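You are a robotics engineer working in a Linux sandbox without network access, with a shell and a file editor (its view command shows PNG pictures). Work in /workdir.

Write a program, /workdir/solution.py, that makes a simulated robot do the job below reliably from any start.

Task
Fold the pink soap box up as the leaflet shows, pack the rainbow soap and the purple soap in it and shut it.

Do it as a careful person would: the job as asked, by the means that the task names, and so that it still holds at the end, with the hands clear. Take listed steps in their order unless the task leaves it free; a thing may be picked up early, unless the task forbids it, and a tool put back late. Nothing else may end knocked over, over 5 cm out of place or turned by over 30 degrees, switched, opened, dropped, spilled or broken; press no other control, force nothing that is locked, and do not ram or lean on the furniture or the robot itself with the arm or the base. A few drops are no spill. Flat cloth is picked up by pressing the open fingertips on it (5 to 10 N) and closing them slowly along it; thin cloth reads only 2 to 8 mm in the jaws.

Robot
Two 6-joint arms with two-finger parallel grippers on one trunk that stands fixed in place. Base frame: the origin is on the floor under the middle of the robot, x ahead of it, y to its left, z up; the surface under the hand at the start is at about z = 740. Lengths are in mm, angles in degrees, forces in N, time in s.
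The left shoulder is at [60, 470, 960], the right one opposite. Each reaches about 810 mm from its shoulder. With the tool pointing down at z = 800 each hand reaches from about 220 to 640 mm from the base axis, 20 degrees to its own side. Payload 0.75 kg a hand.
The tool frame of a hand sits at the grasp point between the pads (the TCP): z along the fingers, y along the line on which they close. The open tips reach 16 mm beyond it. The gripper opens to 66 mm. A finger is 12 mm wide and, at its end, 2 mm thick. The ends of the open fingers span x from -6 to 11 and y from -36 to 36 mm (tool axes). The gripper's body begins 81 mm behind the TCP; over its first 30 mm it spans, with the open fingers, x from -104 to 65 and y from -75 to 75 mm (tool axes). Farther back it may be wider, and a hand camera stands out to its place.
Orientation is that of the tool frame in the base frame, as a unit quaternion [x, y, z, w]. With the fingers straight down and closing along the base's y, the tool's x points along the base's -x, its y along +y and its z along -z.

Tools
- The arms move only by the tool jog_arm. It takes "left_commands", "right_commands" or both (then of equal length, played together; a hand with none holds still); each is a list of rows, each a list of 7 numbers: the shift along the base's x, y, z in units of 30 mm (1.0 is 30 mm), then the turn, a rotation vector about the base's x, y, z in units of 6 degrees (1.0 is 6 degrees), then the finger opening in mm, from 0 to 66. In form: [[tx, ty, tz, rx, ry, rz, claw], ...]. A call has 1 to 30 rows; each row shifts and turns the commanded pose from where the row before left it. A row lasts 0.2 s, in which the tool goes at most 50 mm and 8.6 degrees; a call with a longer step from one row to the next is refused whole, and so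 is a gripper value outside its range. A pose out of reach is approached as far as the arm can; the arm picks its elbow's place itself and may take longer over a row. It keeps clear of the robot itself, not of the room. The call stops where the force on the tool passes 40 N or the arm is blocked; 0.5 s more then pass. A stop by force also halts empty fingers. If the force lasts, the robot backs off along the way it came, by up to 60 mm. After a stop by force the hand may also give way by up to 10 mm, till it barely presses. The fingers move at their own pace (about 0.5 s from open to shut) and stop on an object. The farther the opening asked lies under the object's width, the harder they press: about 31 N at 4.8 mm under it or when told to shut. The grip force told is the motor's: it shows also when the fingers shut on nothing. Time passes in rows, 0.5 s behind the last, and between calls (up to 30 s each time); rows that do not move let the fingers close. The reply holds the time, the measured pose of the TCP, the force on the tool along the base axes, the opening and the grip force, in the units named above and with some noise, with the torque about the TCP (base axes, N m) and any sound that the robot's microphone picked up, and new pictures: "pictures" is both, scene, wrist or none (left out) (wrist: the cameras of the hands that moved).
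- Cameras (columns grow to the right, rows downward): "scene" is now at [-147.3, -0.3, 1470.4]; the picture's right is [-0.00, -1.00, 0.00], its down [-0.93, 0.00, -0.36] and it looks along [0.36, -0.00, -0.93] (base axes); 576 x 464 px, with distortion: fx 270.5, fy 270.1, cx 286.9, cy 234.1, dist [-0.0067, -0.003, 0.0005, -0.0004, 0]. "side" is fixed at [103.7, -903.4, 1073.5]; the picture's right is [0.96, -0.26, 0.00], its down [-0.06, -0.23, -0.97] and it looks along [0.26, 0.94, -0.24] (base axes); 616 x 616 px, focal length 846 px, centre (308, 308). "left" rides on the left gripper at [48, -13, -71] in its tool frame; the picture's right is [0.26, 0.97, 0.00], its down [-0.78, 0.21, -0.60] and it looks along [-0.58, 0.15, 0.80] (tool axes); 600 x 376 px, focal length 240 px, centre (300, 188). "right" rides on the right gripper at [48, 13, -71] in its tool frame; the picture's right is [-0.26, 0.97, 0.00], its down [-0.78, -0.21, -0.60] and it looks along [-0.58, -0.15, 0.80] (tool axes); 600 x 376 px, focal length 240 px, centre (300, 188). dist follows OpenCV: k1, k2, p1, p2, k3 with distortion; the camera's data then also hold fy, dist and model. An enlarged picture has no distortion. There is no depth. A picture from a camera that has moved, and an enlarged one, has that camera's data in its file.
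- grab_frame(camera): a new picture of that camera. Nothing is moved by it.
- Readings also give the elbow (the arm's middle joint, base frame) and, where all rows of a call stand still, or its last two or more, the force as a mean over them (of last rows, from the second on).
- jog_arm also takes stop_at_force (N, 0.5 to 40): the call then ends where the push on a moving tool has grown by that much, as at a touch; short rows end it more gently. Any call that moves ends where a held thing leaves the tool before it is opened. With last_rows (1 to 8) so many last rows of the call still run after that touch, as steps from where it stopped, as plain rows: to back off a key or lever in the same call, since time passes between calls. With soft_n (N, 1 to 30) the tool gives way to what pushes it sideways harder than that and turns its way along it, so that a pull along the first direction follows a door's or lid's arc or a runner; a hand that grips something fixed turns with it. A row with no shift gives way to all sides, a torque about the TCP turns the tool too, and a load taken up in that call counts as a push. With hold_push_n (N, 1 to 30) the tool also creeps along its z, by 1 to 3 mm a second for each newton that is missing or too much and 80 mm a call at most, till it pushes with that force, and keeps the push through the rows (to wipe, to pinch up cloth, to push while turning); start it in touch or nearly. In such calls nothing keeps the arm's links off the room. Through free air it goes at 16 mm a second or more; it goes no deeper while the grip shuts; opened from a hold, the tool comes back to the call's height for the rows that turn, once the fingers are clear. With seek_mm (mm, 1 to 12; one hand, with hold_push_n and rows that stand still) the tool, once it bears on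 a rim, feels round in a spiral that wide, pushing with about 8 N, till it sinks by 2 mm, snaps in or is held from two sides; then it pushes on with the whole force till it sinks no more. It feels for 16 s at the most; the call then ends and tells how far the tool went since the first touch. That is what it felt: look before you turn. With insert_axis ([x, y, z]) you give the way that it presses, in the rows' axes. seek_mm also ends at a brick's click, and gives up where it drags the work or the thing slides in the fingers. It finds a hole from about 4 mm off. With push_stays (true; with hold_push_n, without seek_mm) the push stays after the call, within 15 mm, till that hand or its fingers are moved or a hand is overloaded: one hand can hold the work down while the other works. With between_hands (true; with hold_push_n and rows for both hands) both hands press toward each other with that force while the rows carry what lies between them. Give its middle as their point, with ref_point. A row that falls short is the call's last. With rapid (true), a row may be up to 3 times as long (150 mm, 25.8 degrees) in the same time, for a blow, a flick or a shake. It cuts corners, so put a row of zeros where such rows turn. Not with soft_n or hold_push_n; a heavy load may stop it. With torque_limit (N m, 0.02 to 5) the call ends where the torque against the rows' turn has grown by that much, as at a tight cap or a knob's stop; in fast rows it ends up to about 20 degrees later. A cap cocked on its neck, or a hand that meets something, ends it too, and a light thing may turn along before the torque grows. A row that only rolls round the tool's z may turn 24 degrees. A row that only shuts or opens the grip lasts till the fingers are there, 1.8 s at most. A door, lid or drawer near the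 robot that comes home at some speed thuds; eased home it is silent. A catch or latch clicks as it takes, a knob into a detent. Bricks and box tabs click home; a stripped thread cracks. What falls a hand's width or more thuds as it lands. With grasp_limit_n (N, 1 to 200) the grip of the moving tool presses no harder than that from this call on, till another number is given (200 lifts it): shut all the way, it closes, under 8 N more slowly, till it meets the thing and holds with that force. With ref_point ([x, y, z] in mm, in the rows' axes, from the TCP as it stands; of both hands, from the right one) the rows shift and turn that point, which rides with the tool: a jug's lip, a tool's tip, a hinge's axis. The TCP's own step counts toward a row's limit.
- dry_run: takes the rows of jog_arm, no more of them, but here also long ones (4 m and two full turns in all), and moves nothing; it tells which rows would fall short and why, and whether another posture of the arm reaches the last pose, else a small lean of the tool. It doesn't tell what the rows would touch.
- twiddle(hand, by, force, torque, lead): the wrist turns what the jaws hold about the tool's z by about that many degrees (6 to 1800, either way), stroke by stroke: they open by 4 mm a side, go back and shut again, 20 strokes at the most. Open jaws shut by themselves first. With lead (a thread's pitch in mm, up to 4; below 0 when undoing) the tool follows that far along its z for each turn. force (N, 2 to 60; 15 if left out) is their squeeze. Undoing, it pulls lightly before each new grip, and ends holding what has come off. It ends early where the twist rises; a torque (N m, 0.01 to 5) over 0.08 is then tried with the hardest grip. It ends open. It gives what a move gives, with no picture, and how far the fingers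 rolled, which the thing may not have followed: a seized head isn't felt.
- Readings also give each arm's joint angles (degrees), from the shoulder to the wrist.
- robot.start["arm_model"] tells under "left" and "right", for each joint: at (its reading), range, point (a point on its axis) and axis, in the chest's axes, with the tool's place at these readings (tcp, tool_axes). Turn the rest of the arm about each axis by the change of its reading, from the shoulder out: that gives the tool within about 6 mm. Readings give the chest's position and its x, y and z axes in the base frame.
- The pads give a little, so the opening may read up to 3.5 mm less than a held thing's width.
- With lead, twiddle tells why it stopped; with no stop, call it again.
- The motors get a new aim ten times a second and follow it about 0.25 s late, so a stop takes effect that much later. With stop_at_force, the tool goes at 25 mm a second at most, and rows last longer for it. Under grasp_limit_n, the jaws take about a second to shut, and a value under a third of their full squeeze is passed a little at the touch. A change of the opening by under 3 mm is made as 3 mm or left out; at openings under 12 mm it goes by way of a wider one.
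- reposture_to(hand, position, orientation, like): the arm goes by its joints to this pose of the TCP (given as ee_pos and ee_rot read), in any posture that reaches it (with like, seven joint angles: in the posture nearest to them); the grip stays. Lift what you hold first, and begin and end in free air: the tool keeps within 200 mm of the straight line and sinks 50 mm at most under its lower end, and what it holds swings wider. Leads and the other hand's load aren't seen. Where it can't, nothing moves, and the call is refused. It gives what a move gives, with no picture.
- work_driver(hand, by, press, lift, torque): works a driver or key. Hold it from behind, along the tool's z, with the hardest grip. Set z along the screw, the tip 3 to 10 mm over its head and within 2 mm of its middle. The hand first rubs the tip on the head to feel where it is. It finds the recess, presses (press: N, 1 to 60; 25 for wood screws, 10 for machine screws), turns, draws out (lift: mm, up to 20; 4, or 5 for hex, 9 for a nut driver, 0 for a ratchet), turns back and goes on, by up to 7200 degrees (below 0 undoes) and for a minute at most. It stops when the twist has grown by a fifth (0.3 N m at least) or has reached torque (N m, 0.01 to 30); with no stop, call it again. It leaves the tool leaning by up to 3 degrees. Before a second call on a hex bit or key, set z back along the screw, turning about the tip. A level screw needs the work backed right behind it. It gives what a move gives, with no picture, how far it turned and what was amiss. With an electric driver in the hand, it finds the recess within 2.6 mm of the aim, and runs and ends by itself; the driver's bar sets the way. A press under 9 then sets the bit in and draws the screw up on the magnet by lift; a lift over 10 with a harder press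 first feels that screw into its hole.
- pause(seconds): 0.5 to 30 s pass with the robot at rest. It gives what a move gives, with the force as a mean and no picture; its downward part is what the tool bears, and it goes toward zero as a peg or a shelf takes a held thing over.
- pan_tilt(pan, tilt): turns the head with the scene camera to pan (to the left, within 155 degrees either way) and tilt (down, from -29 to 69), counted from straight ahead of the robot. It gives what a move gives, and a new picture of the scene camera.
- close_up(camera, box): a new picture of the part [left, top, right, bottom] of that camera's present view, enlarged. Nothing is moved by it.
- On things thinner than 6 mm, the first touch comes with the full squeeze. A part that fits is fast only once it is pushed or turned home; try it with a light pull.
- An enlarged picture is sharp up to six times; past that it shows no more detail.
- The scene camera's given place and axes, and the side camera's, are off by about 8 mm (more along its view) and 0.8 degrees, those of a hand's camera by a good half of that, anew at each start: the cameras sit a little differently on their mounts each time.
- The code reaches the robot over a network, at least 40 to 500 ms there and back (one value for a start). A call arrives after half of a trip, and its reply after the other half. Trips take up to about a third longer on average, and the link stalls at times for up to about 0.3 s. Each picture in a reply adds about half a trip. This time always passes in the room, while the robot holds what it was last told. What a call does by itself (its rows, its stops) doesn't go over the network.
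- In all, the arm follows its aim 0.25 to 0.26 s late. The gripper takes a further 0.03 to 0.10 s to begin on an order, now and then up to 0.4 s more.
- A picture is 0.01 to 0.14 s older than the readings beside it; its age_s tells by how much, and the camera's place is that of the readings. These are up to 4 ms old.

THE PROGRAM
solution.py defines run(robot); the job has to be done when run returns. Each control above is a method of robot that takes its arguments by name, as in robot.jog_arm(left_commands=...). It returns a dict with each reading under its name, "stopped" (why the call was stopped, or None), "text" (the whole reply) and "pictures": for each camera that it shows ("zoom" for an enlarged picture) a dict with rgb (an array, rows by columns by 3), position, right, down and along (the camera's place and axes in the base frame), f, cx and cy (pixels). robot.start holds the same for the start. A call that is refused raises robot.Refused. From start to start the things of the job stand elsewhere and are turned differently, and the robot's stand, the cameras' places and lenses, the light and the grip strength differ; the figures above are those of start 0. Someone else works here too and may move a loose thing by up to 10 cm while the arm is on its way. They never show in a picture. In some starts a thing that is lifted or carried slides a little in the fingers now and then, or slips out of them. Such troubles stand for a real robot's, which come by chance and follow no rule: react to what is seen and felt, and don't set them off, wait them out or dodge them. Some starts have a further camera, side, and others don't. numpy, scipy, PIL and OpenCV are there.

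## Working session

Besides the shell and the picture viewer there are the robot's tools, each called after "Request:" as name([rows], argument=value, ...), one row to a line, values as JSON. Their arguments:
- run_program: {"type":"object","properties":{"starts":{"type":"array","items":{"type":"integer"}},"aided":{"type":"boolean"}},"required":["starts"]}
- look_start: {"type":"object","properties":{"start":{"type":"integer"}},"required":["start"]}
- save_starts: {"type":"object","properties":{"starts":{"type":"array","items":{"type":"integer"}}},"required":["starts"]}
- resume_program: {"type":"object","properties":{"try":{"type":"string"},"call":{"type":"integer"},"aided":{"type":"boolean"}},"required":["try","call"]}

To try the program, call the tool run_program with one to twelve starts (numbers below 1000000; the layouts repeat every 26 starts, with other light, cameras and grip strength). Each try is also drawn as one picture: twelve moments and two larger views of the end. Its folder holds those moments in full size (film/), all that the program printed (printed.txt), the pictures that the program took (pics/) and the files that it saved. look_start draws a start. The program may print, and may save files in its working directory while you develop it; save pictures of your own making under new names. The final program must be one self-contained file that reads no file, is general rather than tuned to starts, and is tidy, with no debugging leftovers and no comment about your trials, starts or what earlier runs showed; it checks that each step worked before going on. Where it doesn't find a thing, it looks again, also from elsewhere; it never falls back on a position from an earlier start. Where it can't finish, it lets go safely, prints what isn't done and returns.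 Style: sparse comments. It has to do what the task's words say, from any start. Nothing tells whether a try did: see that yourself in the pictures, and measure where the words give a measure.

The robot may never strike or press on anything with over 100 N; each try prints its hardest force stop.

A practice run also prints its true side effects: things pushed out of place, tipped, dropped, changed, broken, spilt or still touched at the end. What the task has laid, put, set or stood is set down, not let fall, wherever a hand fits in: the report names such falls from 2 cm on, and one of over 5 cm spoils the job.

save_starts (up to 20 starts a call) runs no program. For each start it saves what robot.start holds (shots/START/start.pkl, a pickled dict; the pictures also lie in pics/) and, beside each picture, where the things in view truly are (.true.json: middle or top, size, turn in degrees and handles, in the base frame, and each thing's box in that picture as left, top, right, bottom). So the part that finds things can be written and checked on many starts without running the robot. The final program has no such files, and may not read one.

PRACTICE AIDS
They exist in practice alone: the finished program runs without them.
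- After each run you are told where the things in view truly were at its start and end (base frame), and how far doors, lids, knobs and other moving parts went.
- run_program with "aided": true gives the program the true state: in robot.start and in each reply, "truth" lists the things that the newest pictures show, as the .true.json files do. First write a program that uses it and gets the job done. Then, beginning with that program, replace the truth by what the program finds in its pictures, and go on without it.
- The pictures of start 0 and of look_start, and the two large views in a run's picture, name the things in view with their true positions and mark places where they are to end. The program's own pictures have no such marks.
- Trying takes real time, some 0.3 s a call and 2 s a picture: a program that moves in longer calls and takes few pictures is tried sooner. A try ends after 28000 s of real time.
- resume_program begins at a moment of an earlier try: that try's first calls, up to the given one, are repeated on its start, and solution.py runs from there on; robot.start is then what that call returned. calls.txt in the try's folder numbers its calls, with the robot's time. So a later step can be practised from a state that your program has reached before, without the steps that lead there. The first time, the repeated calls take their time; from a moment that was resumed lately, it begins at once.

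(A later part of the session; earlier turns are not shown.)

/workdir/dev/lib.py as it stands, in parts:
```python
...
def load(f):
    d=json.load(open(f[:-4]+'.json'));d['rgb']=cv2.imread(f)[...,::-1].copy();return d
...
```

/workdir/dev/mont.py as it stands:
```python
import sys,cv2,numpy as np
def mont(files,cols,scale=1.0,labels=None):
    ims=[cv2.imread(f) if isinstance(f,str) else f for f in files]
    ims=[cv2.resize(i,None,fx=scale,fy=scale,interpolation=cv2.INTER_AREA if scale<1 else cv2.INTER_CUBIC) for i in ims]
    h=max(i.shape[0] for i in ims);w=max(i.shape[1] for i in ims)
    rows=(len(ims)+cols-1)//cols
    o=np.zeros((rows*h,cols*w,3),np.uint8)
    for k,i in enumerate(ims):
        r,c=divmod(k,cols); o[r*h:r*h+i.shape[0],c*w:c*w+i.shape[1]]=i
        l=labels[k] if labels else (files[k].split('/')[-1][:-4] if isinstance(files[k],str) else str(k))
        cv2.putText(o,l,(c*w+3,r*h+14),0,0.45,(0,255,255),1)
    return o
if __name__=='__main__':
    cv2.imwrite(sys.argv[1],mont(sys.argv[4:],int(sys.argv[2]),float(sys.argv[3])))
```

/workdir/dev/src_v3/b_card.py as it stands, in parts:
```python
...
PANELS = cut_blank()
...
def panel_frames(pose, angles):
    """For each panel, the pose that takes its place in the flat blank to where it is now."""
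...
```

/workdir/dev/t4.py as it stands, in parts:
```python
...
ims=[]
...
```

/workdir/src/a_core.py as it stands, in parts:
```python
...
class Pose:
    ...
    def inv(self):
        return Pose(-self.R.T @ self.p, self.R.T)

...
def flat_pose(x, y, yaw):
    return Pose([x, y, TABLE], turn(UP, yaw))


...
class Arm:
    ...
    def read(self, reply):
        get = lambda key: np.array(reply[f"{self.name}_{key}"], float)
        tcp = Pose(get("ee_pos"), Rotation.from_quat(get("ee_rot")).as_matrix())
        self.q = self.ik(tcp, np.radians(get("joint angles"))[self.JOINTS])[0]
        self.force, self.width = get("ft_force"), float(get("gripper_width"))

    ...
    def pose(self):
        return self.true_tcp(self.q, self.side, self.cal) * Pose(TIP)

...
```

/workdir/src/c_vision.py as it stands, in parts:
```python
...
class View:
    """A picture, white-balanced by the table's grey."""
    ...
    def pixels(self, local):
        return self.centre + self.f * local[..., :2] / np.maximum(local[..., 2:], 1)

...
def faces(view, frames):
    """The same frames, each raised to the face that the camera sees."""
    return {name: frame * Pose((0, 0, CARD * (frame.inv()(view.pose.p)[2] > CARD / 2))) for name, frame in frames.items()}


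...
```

```bash
cd /workdir && grep -n "soap [rp]" runs/077_start10/log.txt | tail -14 | head -8 | cut -c1-150; awk '/do soaps/{f=1} f' runs/077_start18/log.txt | head -14 | cut -c1-170; awk '/do soaps/{f=1} f' runs/077_start3/log.txt | grep "soap [rp]" | head -6 | cut -c1-170;  ls runs/077_start18/pics | tail -14 | tr '\n' ' '; ls runs/077_start10/pics | tail -24| tr '\n' ' '; ls runs/077_start3/pics | tail -24| tr '\n' ' '
```

```text
22:#40 soap rainbow soap 13 [ 293.2 -325.9  767. ] -22.0
23:#40 soap purple soap 26 [ 333.  -236.9  767. ] 152
188:#405 soap purple soap 35 [ 332.8 -236.4  767. ] 152 | err [-1.2 -0.4 -3. ] -1.0
190:#410 soap purple soap 21 [416.1  42.4 816.2] 90.5
192:#414 soap purple soap 38 [413.8  40.9 766.9] 91.1 | err [-0.2 -0.1 -0.1] 0.14
194:#418 soap rainbow soap 15 [ 292.5 -324.4  767. ] -21.0 | err [-1.5 -0.4 -3. ] -1.0
196:#423 soap rainbow soap 43 [348.5  42.7 813.5] -90.4
198:#427 soap rainbow soap 56 [345.   42.1 766.9] -87.7
#460 do soaps and lid [339.7  81.4   0.3] 0.22 right [[[27 180 90] None] [90 None] [0 None]]
#463 locate right [[89 1.00] [89 1.00]] [ 2.8 -0.9 -0.7] {} |  err [ 4.5 -1.5 -0.9]
#466 soap purple soap 40 [374.1 -85.1 767. ] 11.0 | err [ 3.1 -3.1 -3. ] -1.0
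#468 soap grip 49.1
#472 soap purple soap 24 [376.7  80.5 814.8] 90.2
#472 in hand [-0.4 -2.9 -0. ] | err [ 3.7 -2.5 -1.2] -0.78
#476 soap purple soap 53 [372.7 104.7 766.9] 97.1
#476 TROUBLE the purple soap doesn't lie right in the box |  {WT:94.2 IW:84.7 RS:89.5 RBE:69.3 LS:89.5} at [341. 123.   1.   0.]
#482 find_box 1.0 [345 123 3.0]
#482 soap rainbow soap 12 [ 397.6 -176.3  767. ] 18.0
#482 soap purple soap 12 [357.5 155.3 767. ] 101
#482 survey {LID:10.3} err [4.4 1.4 0.4]
#482 plan soaps and lid here inf there [ 260. -100. -180.] inf inf best 0.22
#482 TROUBLE there is no place within reach for the soaps and lid | 
#431 soap purple soap 19 [ 394.2 -202.9  767. ] 4.0 | err [ 3.2  1.1 -3. ] 0.0
#436 soap purple soap 21 [409.6  41.  811.4] -90.7
#440 soap purple soap 27 [405.9  42.3 766.9] -89.8 | err [ 1.9  2.3 -0.1] 0.21
#444 soap rainbow soap 7 [ 387.2 -107.3  767. ] -168 | err [ 7.2  0.7 -3. ] 1.0
#449 soap rainbow soap 47 [345.1  55.5 812.5] -75.7
#453 soap rainbow soap 5 [337.7  28.5 766.9] -91.5 | err [ 4.7  2.5 -0.1] -0.49
534_scene.json 534_scene.png 535_zoom.json 535_zoom.png 536_left.json 536_left.png 539_scene.json 539_scene.png 540_zoom.json 540_zoom.png 541_left.json 541_left.png 544_left.json 544_left.png 471_right.json 471_right.png 472_left.json 472_left.png 476_scene.json 476_scene.png 477_zoom.json 477_zoom.png 478_left.json 478_left.png 481_scene.json 481_scene.png 482_zoom.json 482_zoom.png 483_left.json 483_left.png 486_scene.json 486_scene.png 487_zoom.json 487_zoom.png 488_left.json 488_left.png 491_left.json 491_left.png 502_right.json 502_right.png 503_left.json 503_left.png 507_scene.json 507_scene.png 508_zoom.json 508_zoom.png 509_left.json 509_left.png 512_scene.json 512_scene.png 513_zoom.json 513_zoom.png 514_left.json 514_left.png 517_scene.json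 517_scene.png 518_zoom.json 518_zoom.png 519_left.json 519_left.png 522_left.json 522_left.png 
```

```bash
cd /workdir && r() { ls runs/077_start$1/pics/*right.png | tail -$2; }; python3 dev/mont.py dev/m.png 3 0.9 $(r 10 3) $(r 3 3) $(r 18 3); grep -n "^46[0-9] \|^47[0-9] " runs/077_start18/calls.txt | cut -d: -f2 | tr '\n' ';'
```

```text
460 957.2 s grab_frame;461 963.6 s jog_arm;462 968.2 s jog_arm;463 968.3 s grab_frame;464 975.6 s jog_arm;465 981.2 s jog_arm;466 981.3 s grab_frame;467 983.1 s jog_arm;468 986.3 s jog_arm;469 987.7 s jog_arm;470 994.4 s jog_arm;471 1000.0 s jog_arm;472 1000.0 s grab_frame;473 1002.4 s jog_arm;474 1003.4 s jog_arm;475 1006.4 s jog_arm;476 1006.4 s grab_frame;477 1006.7 s grab_frame;478 1007.9 s jog_arm;479 1011.3 s jog_arm;
```

View /workdir/dev/m.png

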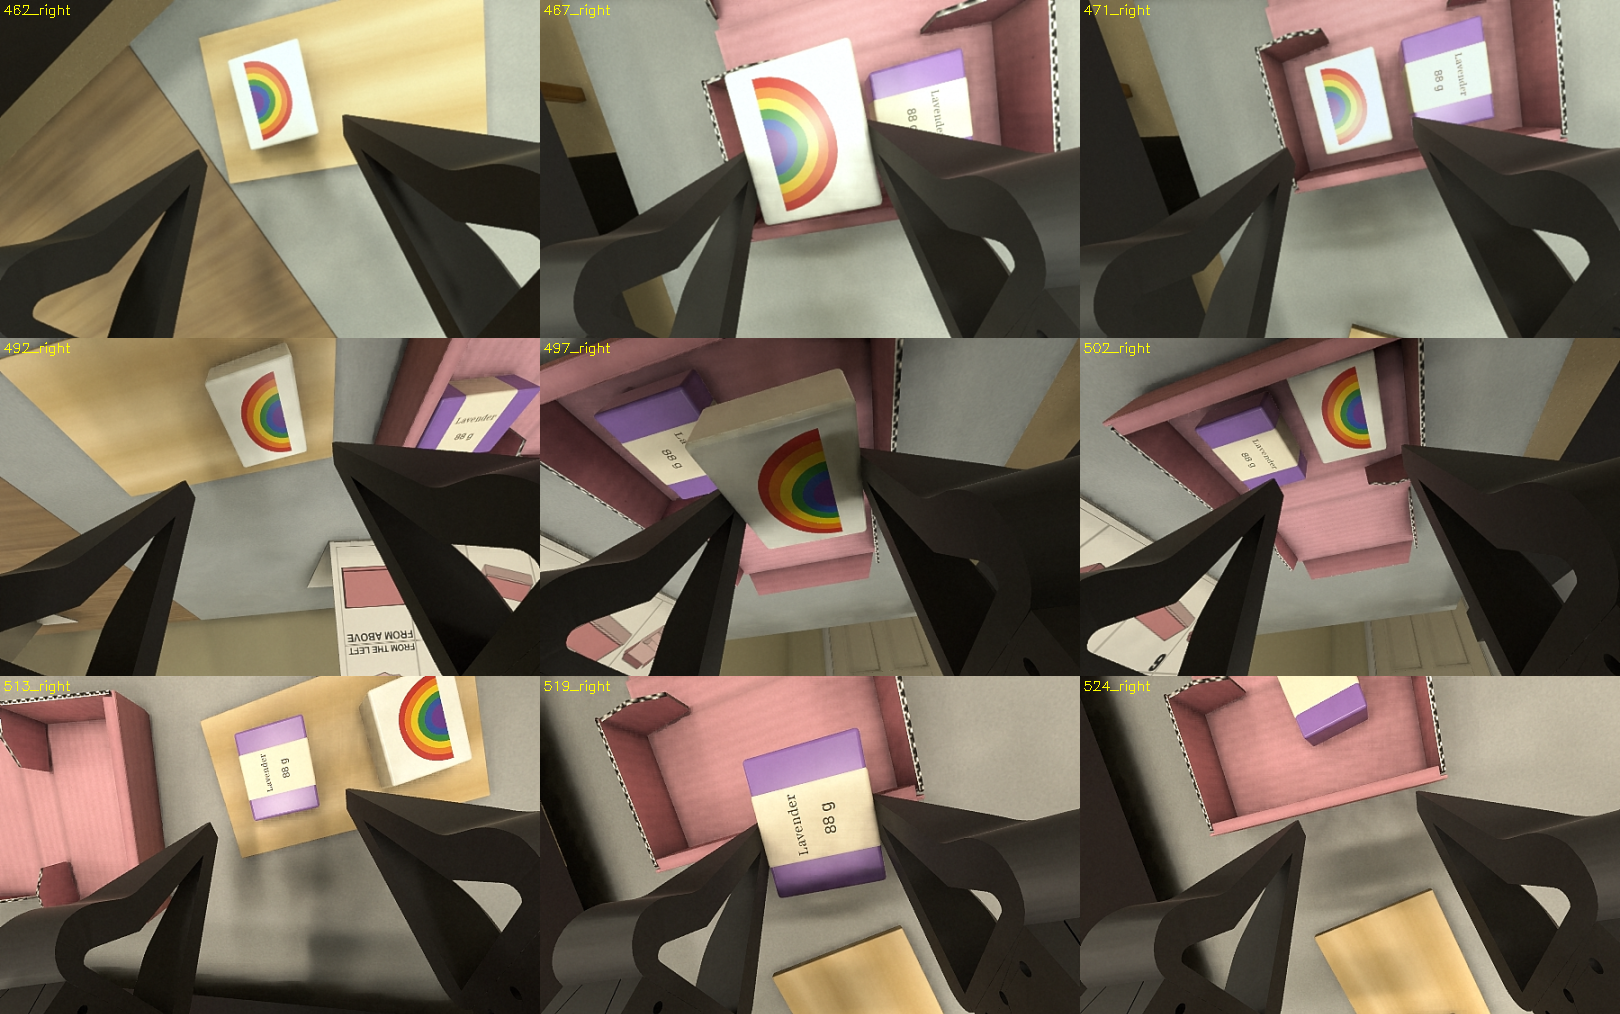

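```bash
cd /workdir && cat > dev/t10.py <<'E'
exec(open('/workdir/dev/lib.py').read())
import os
fs=sorted(glob.glob('runs/077_start18/pics/*right.png'))[-4:]
ang={'left side':88,'right side':88,'front wall':89,'wall top':80,'inner wall':99,'left back ear':86,'right back ear':86,'left front ear':89,'right front ear':89}
box=flat_pose(338,82,1);ims=[]
for f in fs:
    v=View(load(f));im=np.ascontiguousarray(v.rgb[...,::-1]);to=v.pose.inv()
    for name,face in faces(v,panel_frames(box,ang)).items():
        rim=(to*face)(PANELS[name].rim);rim=rim[rim[:,2]>15]
        if len(rim)>2:cv2.polylines(im,[np.round(v.pixels(rim)*16).astype(np.int32)],True,(0,255,0),1,cv2.LINE_AA,4)
    ims.append(im)
cv2.imwrite('dev/m.png',np.vstack([np.hstack(ims[:2]),np.hstack(ims[2:])]))
E
python3 dev/t10.py; grep -i "moved\|someone\|slip" runs/077_start18/printed.txt | head
```

```text
(no output)
```

View /workdir/dev/m.png

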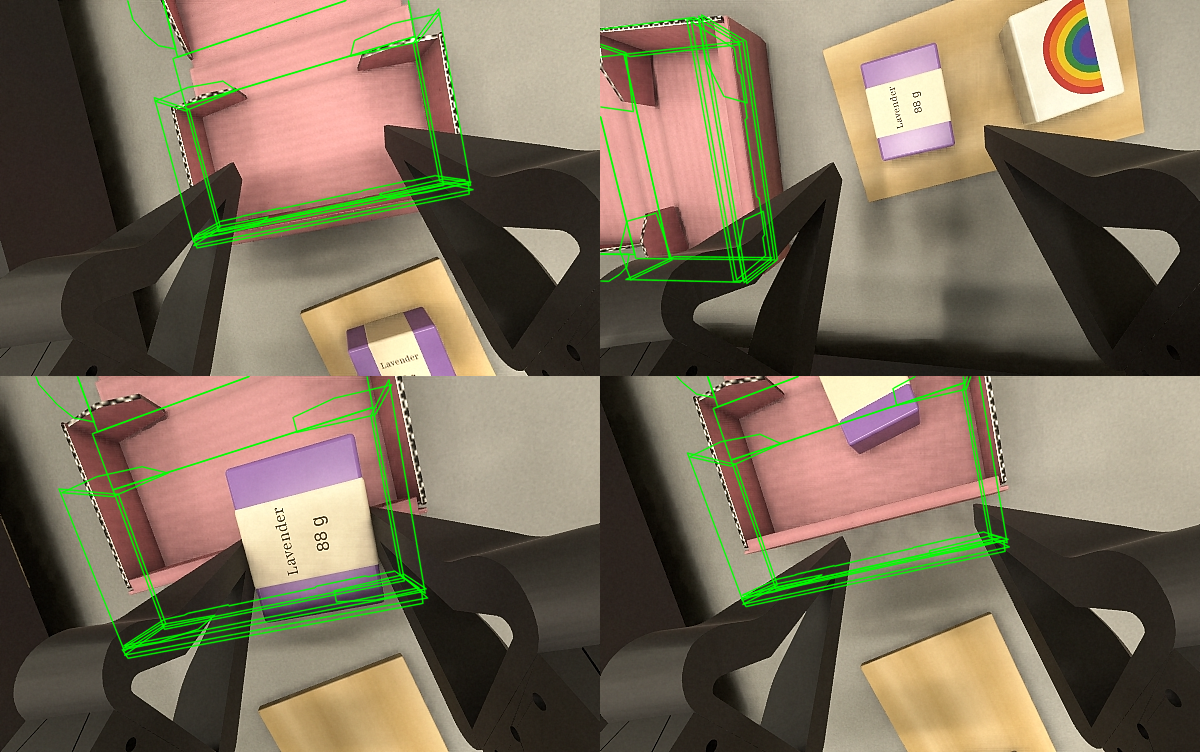

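```bash
cd /workdir && for s in 25 16; do echo "== $s"; awk '/do front wall/{f=1} f' runs/077_start$s/log.txt | grep -v "find_box\|soap [rp]\| plan \|^ \|^Trace\|press " | head -27 | cut -c1-200; done; grep -c . runs/077_start*/log.txt; grep "TROUBLE" runs/077_start{25,16}/log.txt | cut -c1-150; for s in 10 3 6 13 18 0; do echo "-- $s"; awk '/== lid_flap/{exit} {print}' runs/077_start$s/log.txt | grep "TROUBLE\|REACH" | cut -c1-150; done
```

```text
== 25
#207 do front wall [398.5  78.7 160. ] 0.09 left [[-90 [0.0 40.0 -60.0 36.0 0.60]] [-90 [0.0 68.0 -60.0 36.0 0.60]]]
#209 locate left [[69 1.00] [68 1.00]] [ 2.3 -1.4 -1.4] {} |  err [ 2.7  0.3 -0. ]
#211 locate right [[103 0.99] [102 0.99]] [-3.  -2.3  1.2] {} |  err [-0.2 -2.   0.5]
#217 locate left [[74 1.00] [74 1.00]] [ 0.4  0.5 -1.4] {} |  err [3.1 0.7 0. ]
#220 pressed [-2.5 -0.5] | 
#228 pried [-15.1  36.1] 35.1 |  {IW:13.5 WT:21.2 FW:15.8}
#233 raised {IW:7.5 WT:17.6 FW:18.5}
#238 [-6 66 20] [-5.4 63.6] |  {IW:5.3 WT:14.4 FW:85.9 LFE:88.4 RFE:88.3}
#240 [-18 62 20] [-15.6  61.8] |  {WT:16.6 FW:93.6 LFE:108 RFE:106}
#243 [-24 55 18] [-26.5  56.7] |  {IW:10.3 WT:24.8 FW:99.9 LFE:127 RFE:137 LS:69.3 RS:73.5}
#246 [-24 49 16] [-24.7  50.1] |  {IW:9.3 WT:29.7 FW:103 LFE:134 RFE:142 LS:66.3 RS:69.7}
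#248 [-17 45 14] [-15.5  44.1] |  {IW:1.4 WT:17.6 LFE:133 RFE:137 RS:67.8}
#250 [-10 41 14] [-9.2 42.9] |  {WT:15.7 FW:96.8 LFE:106 RFE:108}
#254 locate left [[80 0.97] [80 0.97]] [ 0.1 -3.4 -0.3] {front wall:54.2 wall top:84.9 left side:67.2 right side:80.0} |  {WT:13.4 FW:58.9 LFE:86.4 RFE:85.8} err [ 2.2 -1.7  0.2]
#254 == curled t 644 real 847
#261 [[57 37] [29 57]] 0.89 0.01 -1.5 [0.53 0] |  {IW:-1.0 WT:11.0 FW:46.5}
#264 [[42 36] [14 57]] 0.24 -1.3 1.0 [2.3 1] | 
#266 [[28 34] [0 57]] 0.16 1.2 -0.24 [2.8 0] |  {FW:52.4}
#268 [[17 32] [-11 56]] 0.60 1.1 -0.88 [2.3 0] |  {FW:64.4}
#272 [[7 30] [-20 53]] -0.63 0.72 0.53 [1.9 2] |  {BW:5.8 FW:73.9} at [399.  76. 160.   6.]
#274 [[4 26] [-24 46]] 1.5 1.0 1.6 [0.74 0] |  {BW:3.1 FW:77.1} at [399.  76. 160.   3.]
#276 [[3 23] [-24 38]] 0.72 0.36 -0.09 [2.7 0] |  {BW:0.90 FW:84.6 RFE:87.0} at [399.  76. 160.   1.]
#278 [[3 20] [-23 30]] 0.16 -0.43 1.5 [2.9 0] |  {WT:9.3}
#280 [[2 17] [-21 23]] 0.88 0.09 0.03 [2.3 0] |  {FW:85.9 LFE:87.6}
#282 [[2 12] [-20 16]] 0.89 0.14 1.4 [2.7 0] |  {FW:80.2 LFE:86.4 RFE:85.8}
#284 [[2 9] [-19 11]] 0.12 -0.27 0.60 [3.2 0] |  {FW:84.4 RFE:86.9}
#286 rock -9 0 2.0 24.8 0 |  {FW:79.5 RFE:85.8}
== 16
#217 do front wall [342.9 200.9 139.4] 0.96 left [[-90 [0.0 40.0 -90.0 36.0 -0.0]] [-90 [0.0 68.0 -90.0 36.0 -0.0]]]
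#219 locate left [[105 1.00] [105 1.00]] [-0.5 -0.8 -0.5] {} |  err [-8.6  2.  -0.6]
#221 locate right [[80 0.95] [77 0.95]] [-2.6  2.4  0.9] {} |  err [-11.2   4.4  -0.3]
#226 locate left [[107 0.98] [108 0.98]] [-0.8 -0.1 -0.4] {} |  err [-9.4  1.9 -0.9]
#229 pressed [-3.6  1. ] | 
#237 pried [-18.  36.] 35.1 |  {IW:13.7 WT:29.5 FW:13.9} at [349. 196. 140.   0.]
#242 raised {IW:7.7 WT:24.2}
#247 [-6 66 20] [-6.7 67.5] |  {IW:6.4 WT:21.8 FW:82.0 LFE:87.2 RFE:86.7}
#249 [-18 62 20] [-18.5  61.5] |  {WT:24.3 FW:93.1 LFE:104 RFE:100}
#251 [-24 55 18] [-23.1  56.4] |  {IW:9.8 WT:32.1 FW:95.0 LFE:117 RFE:108 LS:77.0}
#254 [-24 49 16] [-21.8  49.6] |  {IW:8.6 WT:44.5 FW:94.0 LFE:106 RFE:106 LS:75.8}
#257 [-17 45 14] [-13.6  44.2] |  {IW:5.1 WT:46.7}
#260 [-10 41 14] [-6.9 42.8] |  {IW:1.0 WT:34.7 FW:89.9 LFE:95.1 RFE:95.1}
#264 locate left [[71 0.97] [68 0.98]] [-3.5 -3.2  0.5] {front wall:53.0 wall top:96.0 left side:76.9 right side:85.0} |  {WT:24.2 FW:53.1 LFE:83.3 RFE:85.0} err [-10.9   0.7   0.5]
#264 == curled t 595 real 840
#273 [[57 37] [29 57]] -1.3 -6.7 -1.3 [7.1 2] |  {IW:-0.70 WT:26.5 FW:41.4}
#277 [[42 36] [14 57]] -1.7 0.91 0.90 [2.0 2] | 
#279 [[28 34] [0 57]] 1.3 -0.63 -0.34 [2.6 0] |  {FW:45.9}
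#283 [[17 32] [-11 56]] 8.3 2.1 -1.2 [19.4 2] |  {WT:45.6 FW:47.6}
#287 [[7 30] [-20 53]] 14.9 -1.0 0.43 [21.4 2] |  {WT:102 FW:37.6 LS:80.2} at [348. 194. 140.   0.]
#288 TROUBLE the front wall jams | 
#295 survey {WT:51.9 FW:41.2 RS:81.5} err [-63.7 -63.2 179.7]
#295 slide [left right side -1 25] [[283 131 -40.3] [340 200 140]] 20
#297 locate left [[7 0.16] [20 0.23]] [0. 0. 0.] {} |  err [-63.7 -63.2 179.7]
#299 locate left [[9 0.23] [16 0.31]] [0. 0. 0.] {} |  err [-63.7 -63.2 179.7]
#300 TROUBLE the box isn't where it was expected | 
#306 survey err [-63.8 -63.1 179.7]
runs/077_start0/log.txt:297
runs/077_start10/log.txt:232
runs/077_start13/log.txt:287
runs/077_start16/log.txt:193
runs/077_start18/log.txt:264
runs/077_start25/log.txt:276
runs/077_start3/log.txt:249
runs/077_start6/log.txt:287
runs/077_start25/log.txt:#322 TROUBLE the tabs didn't click |  {BW:5.4 IW:0.40 WT:12.6 FW:70.6 LFE:86.2 RFE:85.6} at [399.  75. 160.   5.]
runs/077_start25/log.txt:#413 TROUBLE the tabs didn't click |  {BW:4.9 IW:0.10 WT:15.0 FW:69.8 LFE:86.2 RFE:85.6} at [401.  74. 160.   5.]
runs/077_start25/log.txt:#504 TROUBLE the tabs didn't click |  {BW:4.3 IW:0.30 WT:15.7 FW:68.8 RFE:85.6 LFE:86.2} at [402.  75. 160.   4.]
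runs/077_start25/log.txt:#555 TROUBLE stopped in row 3 (left hand): the force on the tool passed its limit at 42 N (the readings are from after the st
runs/077_start16/log.txt:#93 TROUBLE stopped in row 2 (right hand): the force on the tool passed its limit at 40 N (the readings are from after the st
runs/077_start16/log.txt:#288 TROUBLE the front wall jams | 
runs/077_start16/log.txt:#300 TROUBLE the box isn't where it was expected | 
runs/077_start16/log.txt:#311 TROUBLE the box isn't where it was expected | 
runs/077_start16/log.txt:#322 TROUBLE the box isn't where it was expected | 
-- 10
-- 3
-- 6
-- 13
-- 18
#199 REACH [right hand out of reach, approached as far as the arm can: row 1 (row 1: joint 2 at its end (1 is at the shoulder); short by 7.0 mm and 1.
#199 TROUBLE a pose was out of reach |  at [375. 200. 140.   0.]
-- 0
#72 TROUBLE stopped in row 7 (left hand): the force on the tool passed its limit at 45 N (the readings are from after the stop); the commanded pose is
#91 TROUBLE stopped in row 7 (left hand): the force on the tool passed its limit at 41 N (the readings are from after the stop); the commanded pose is
```

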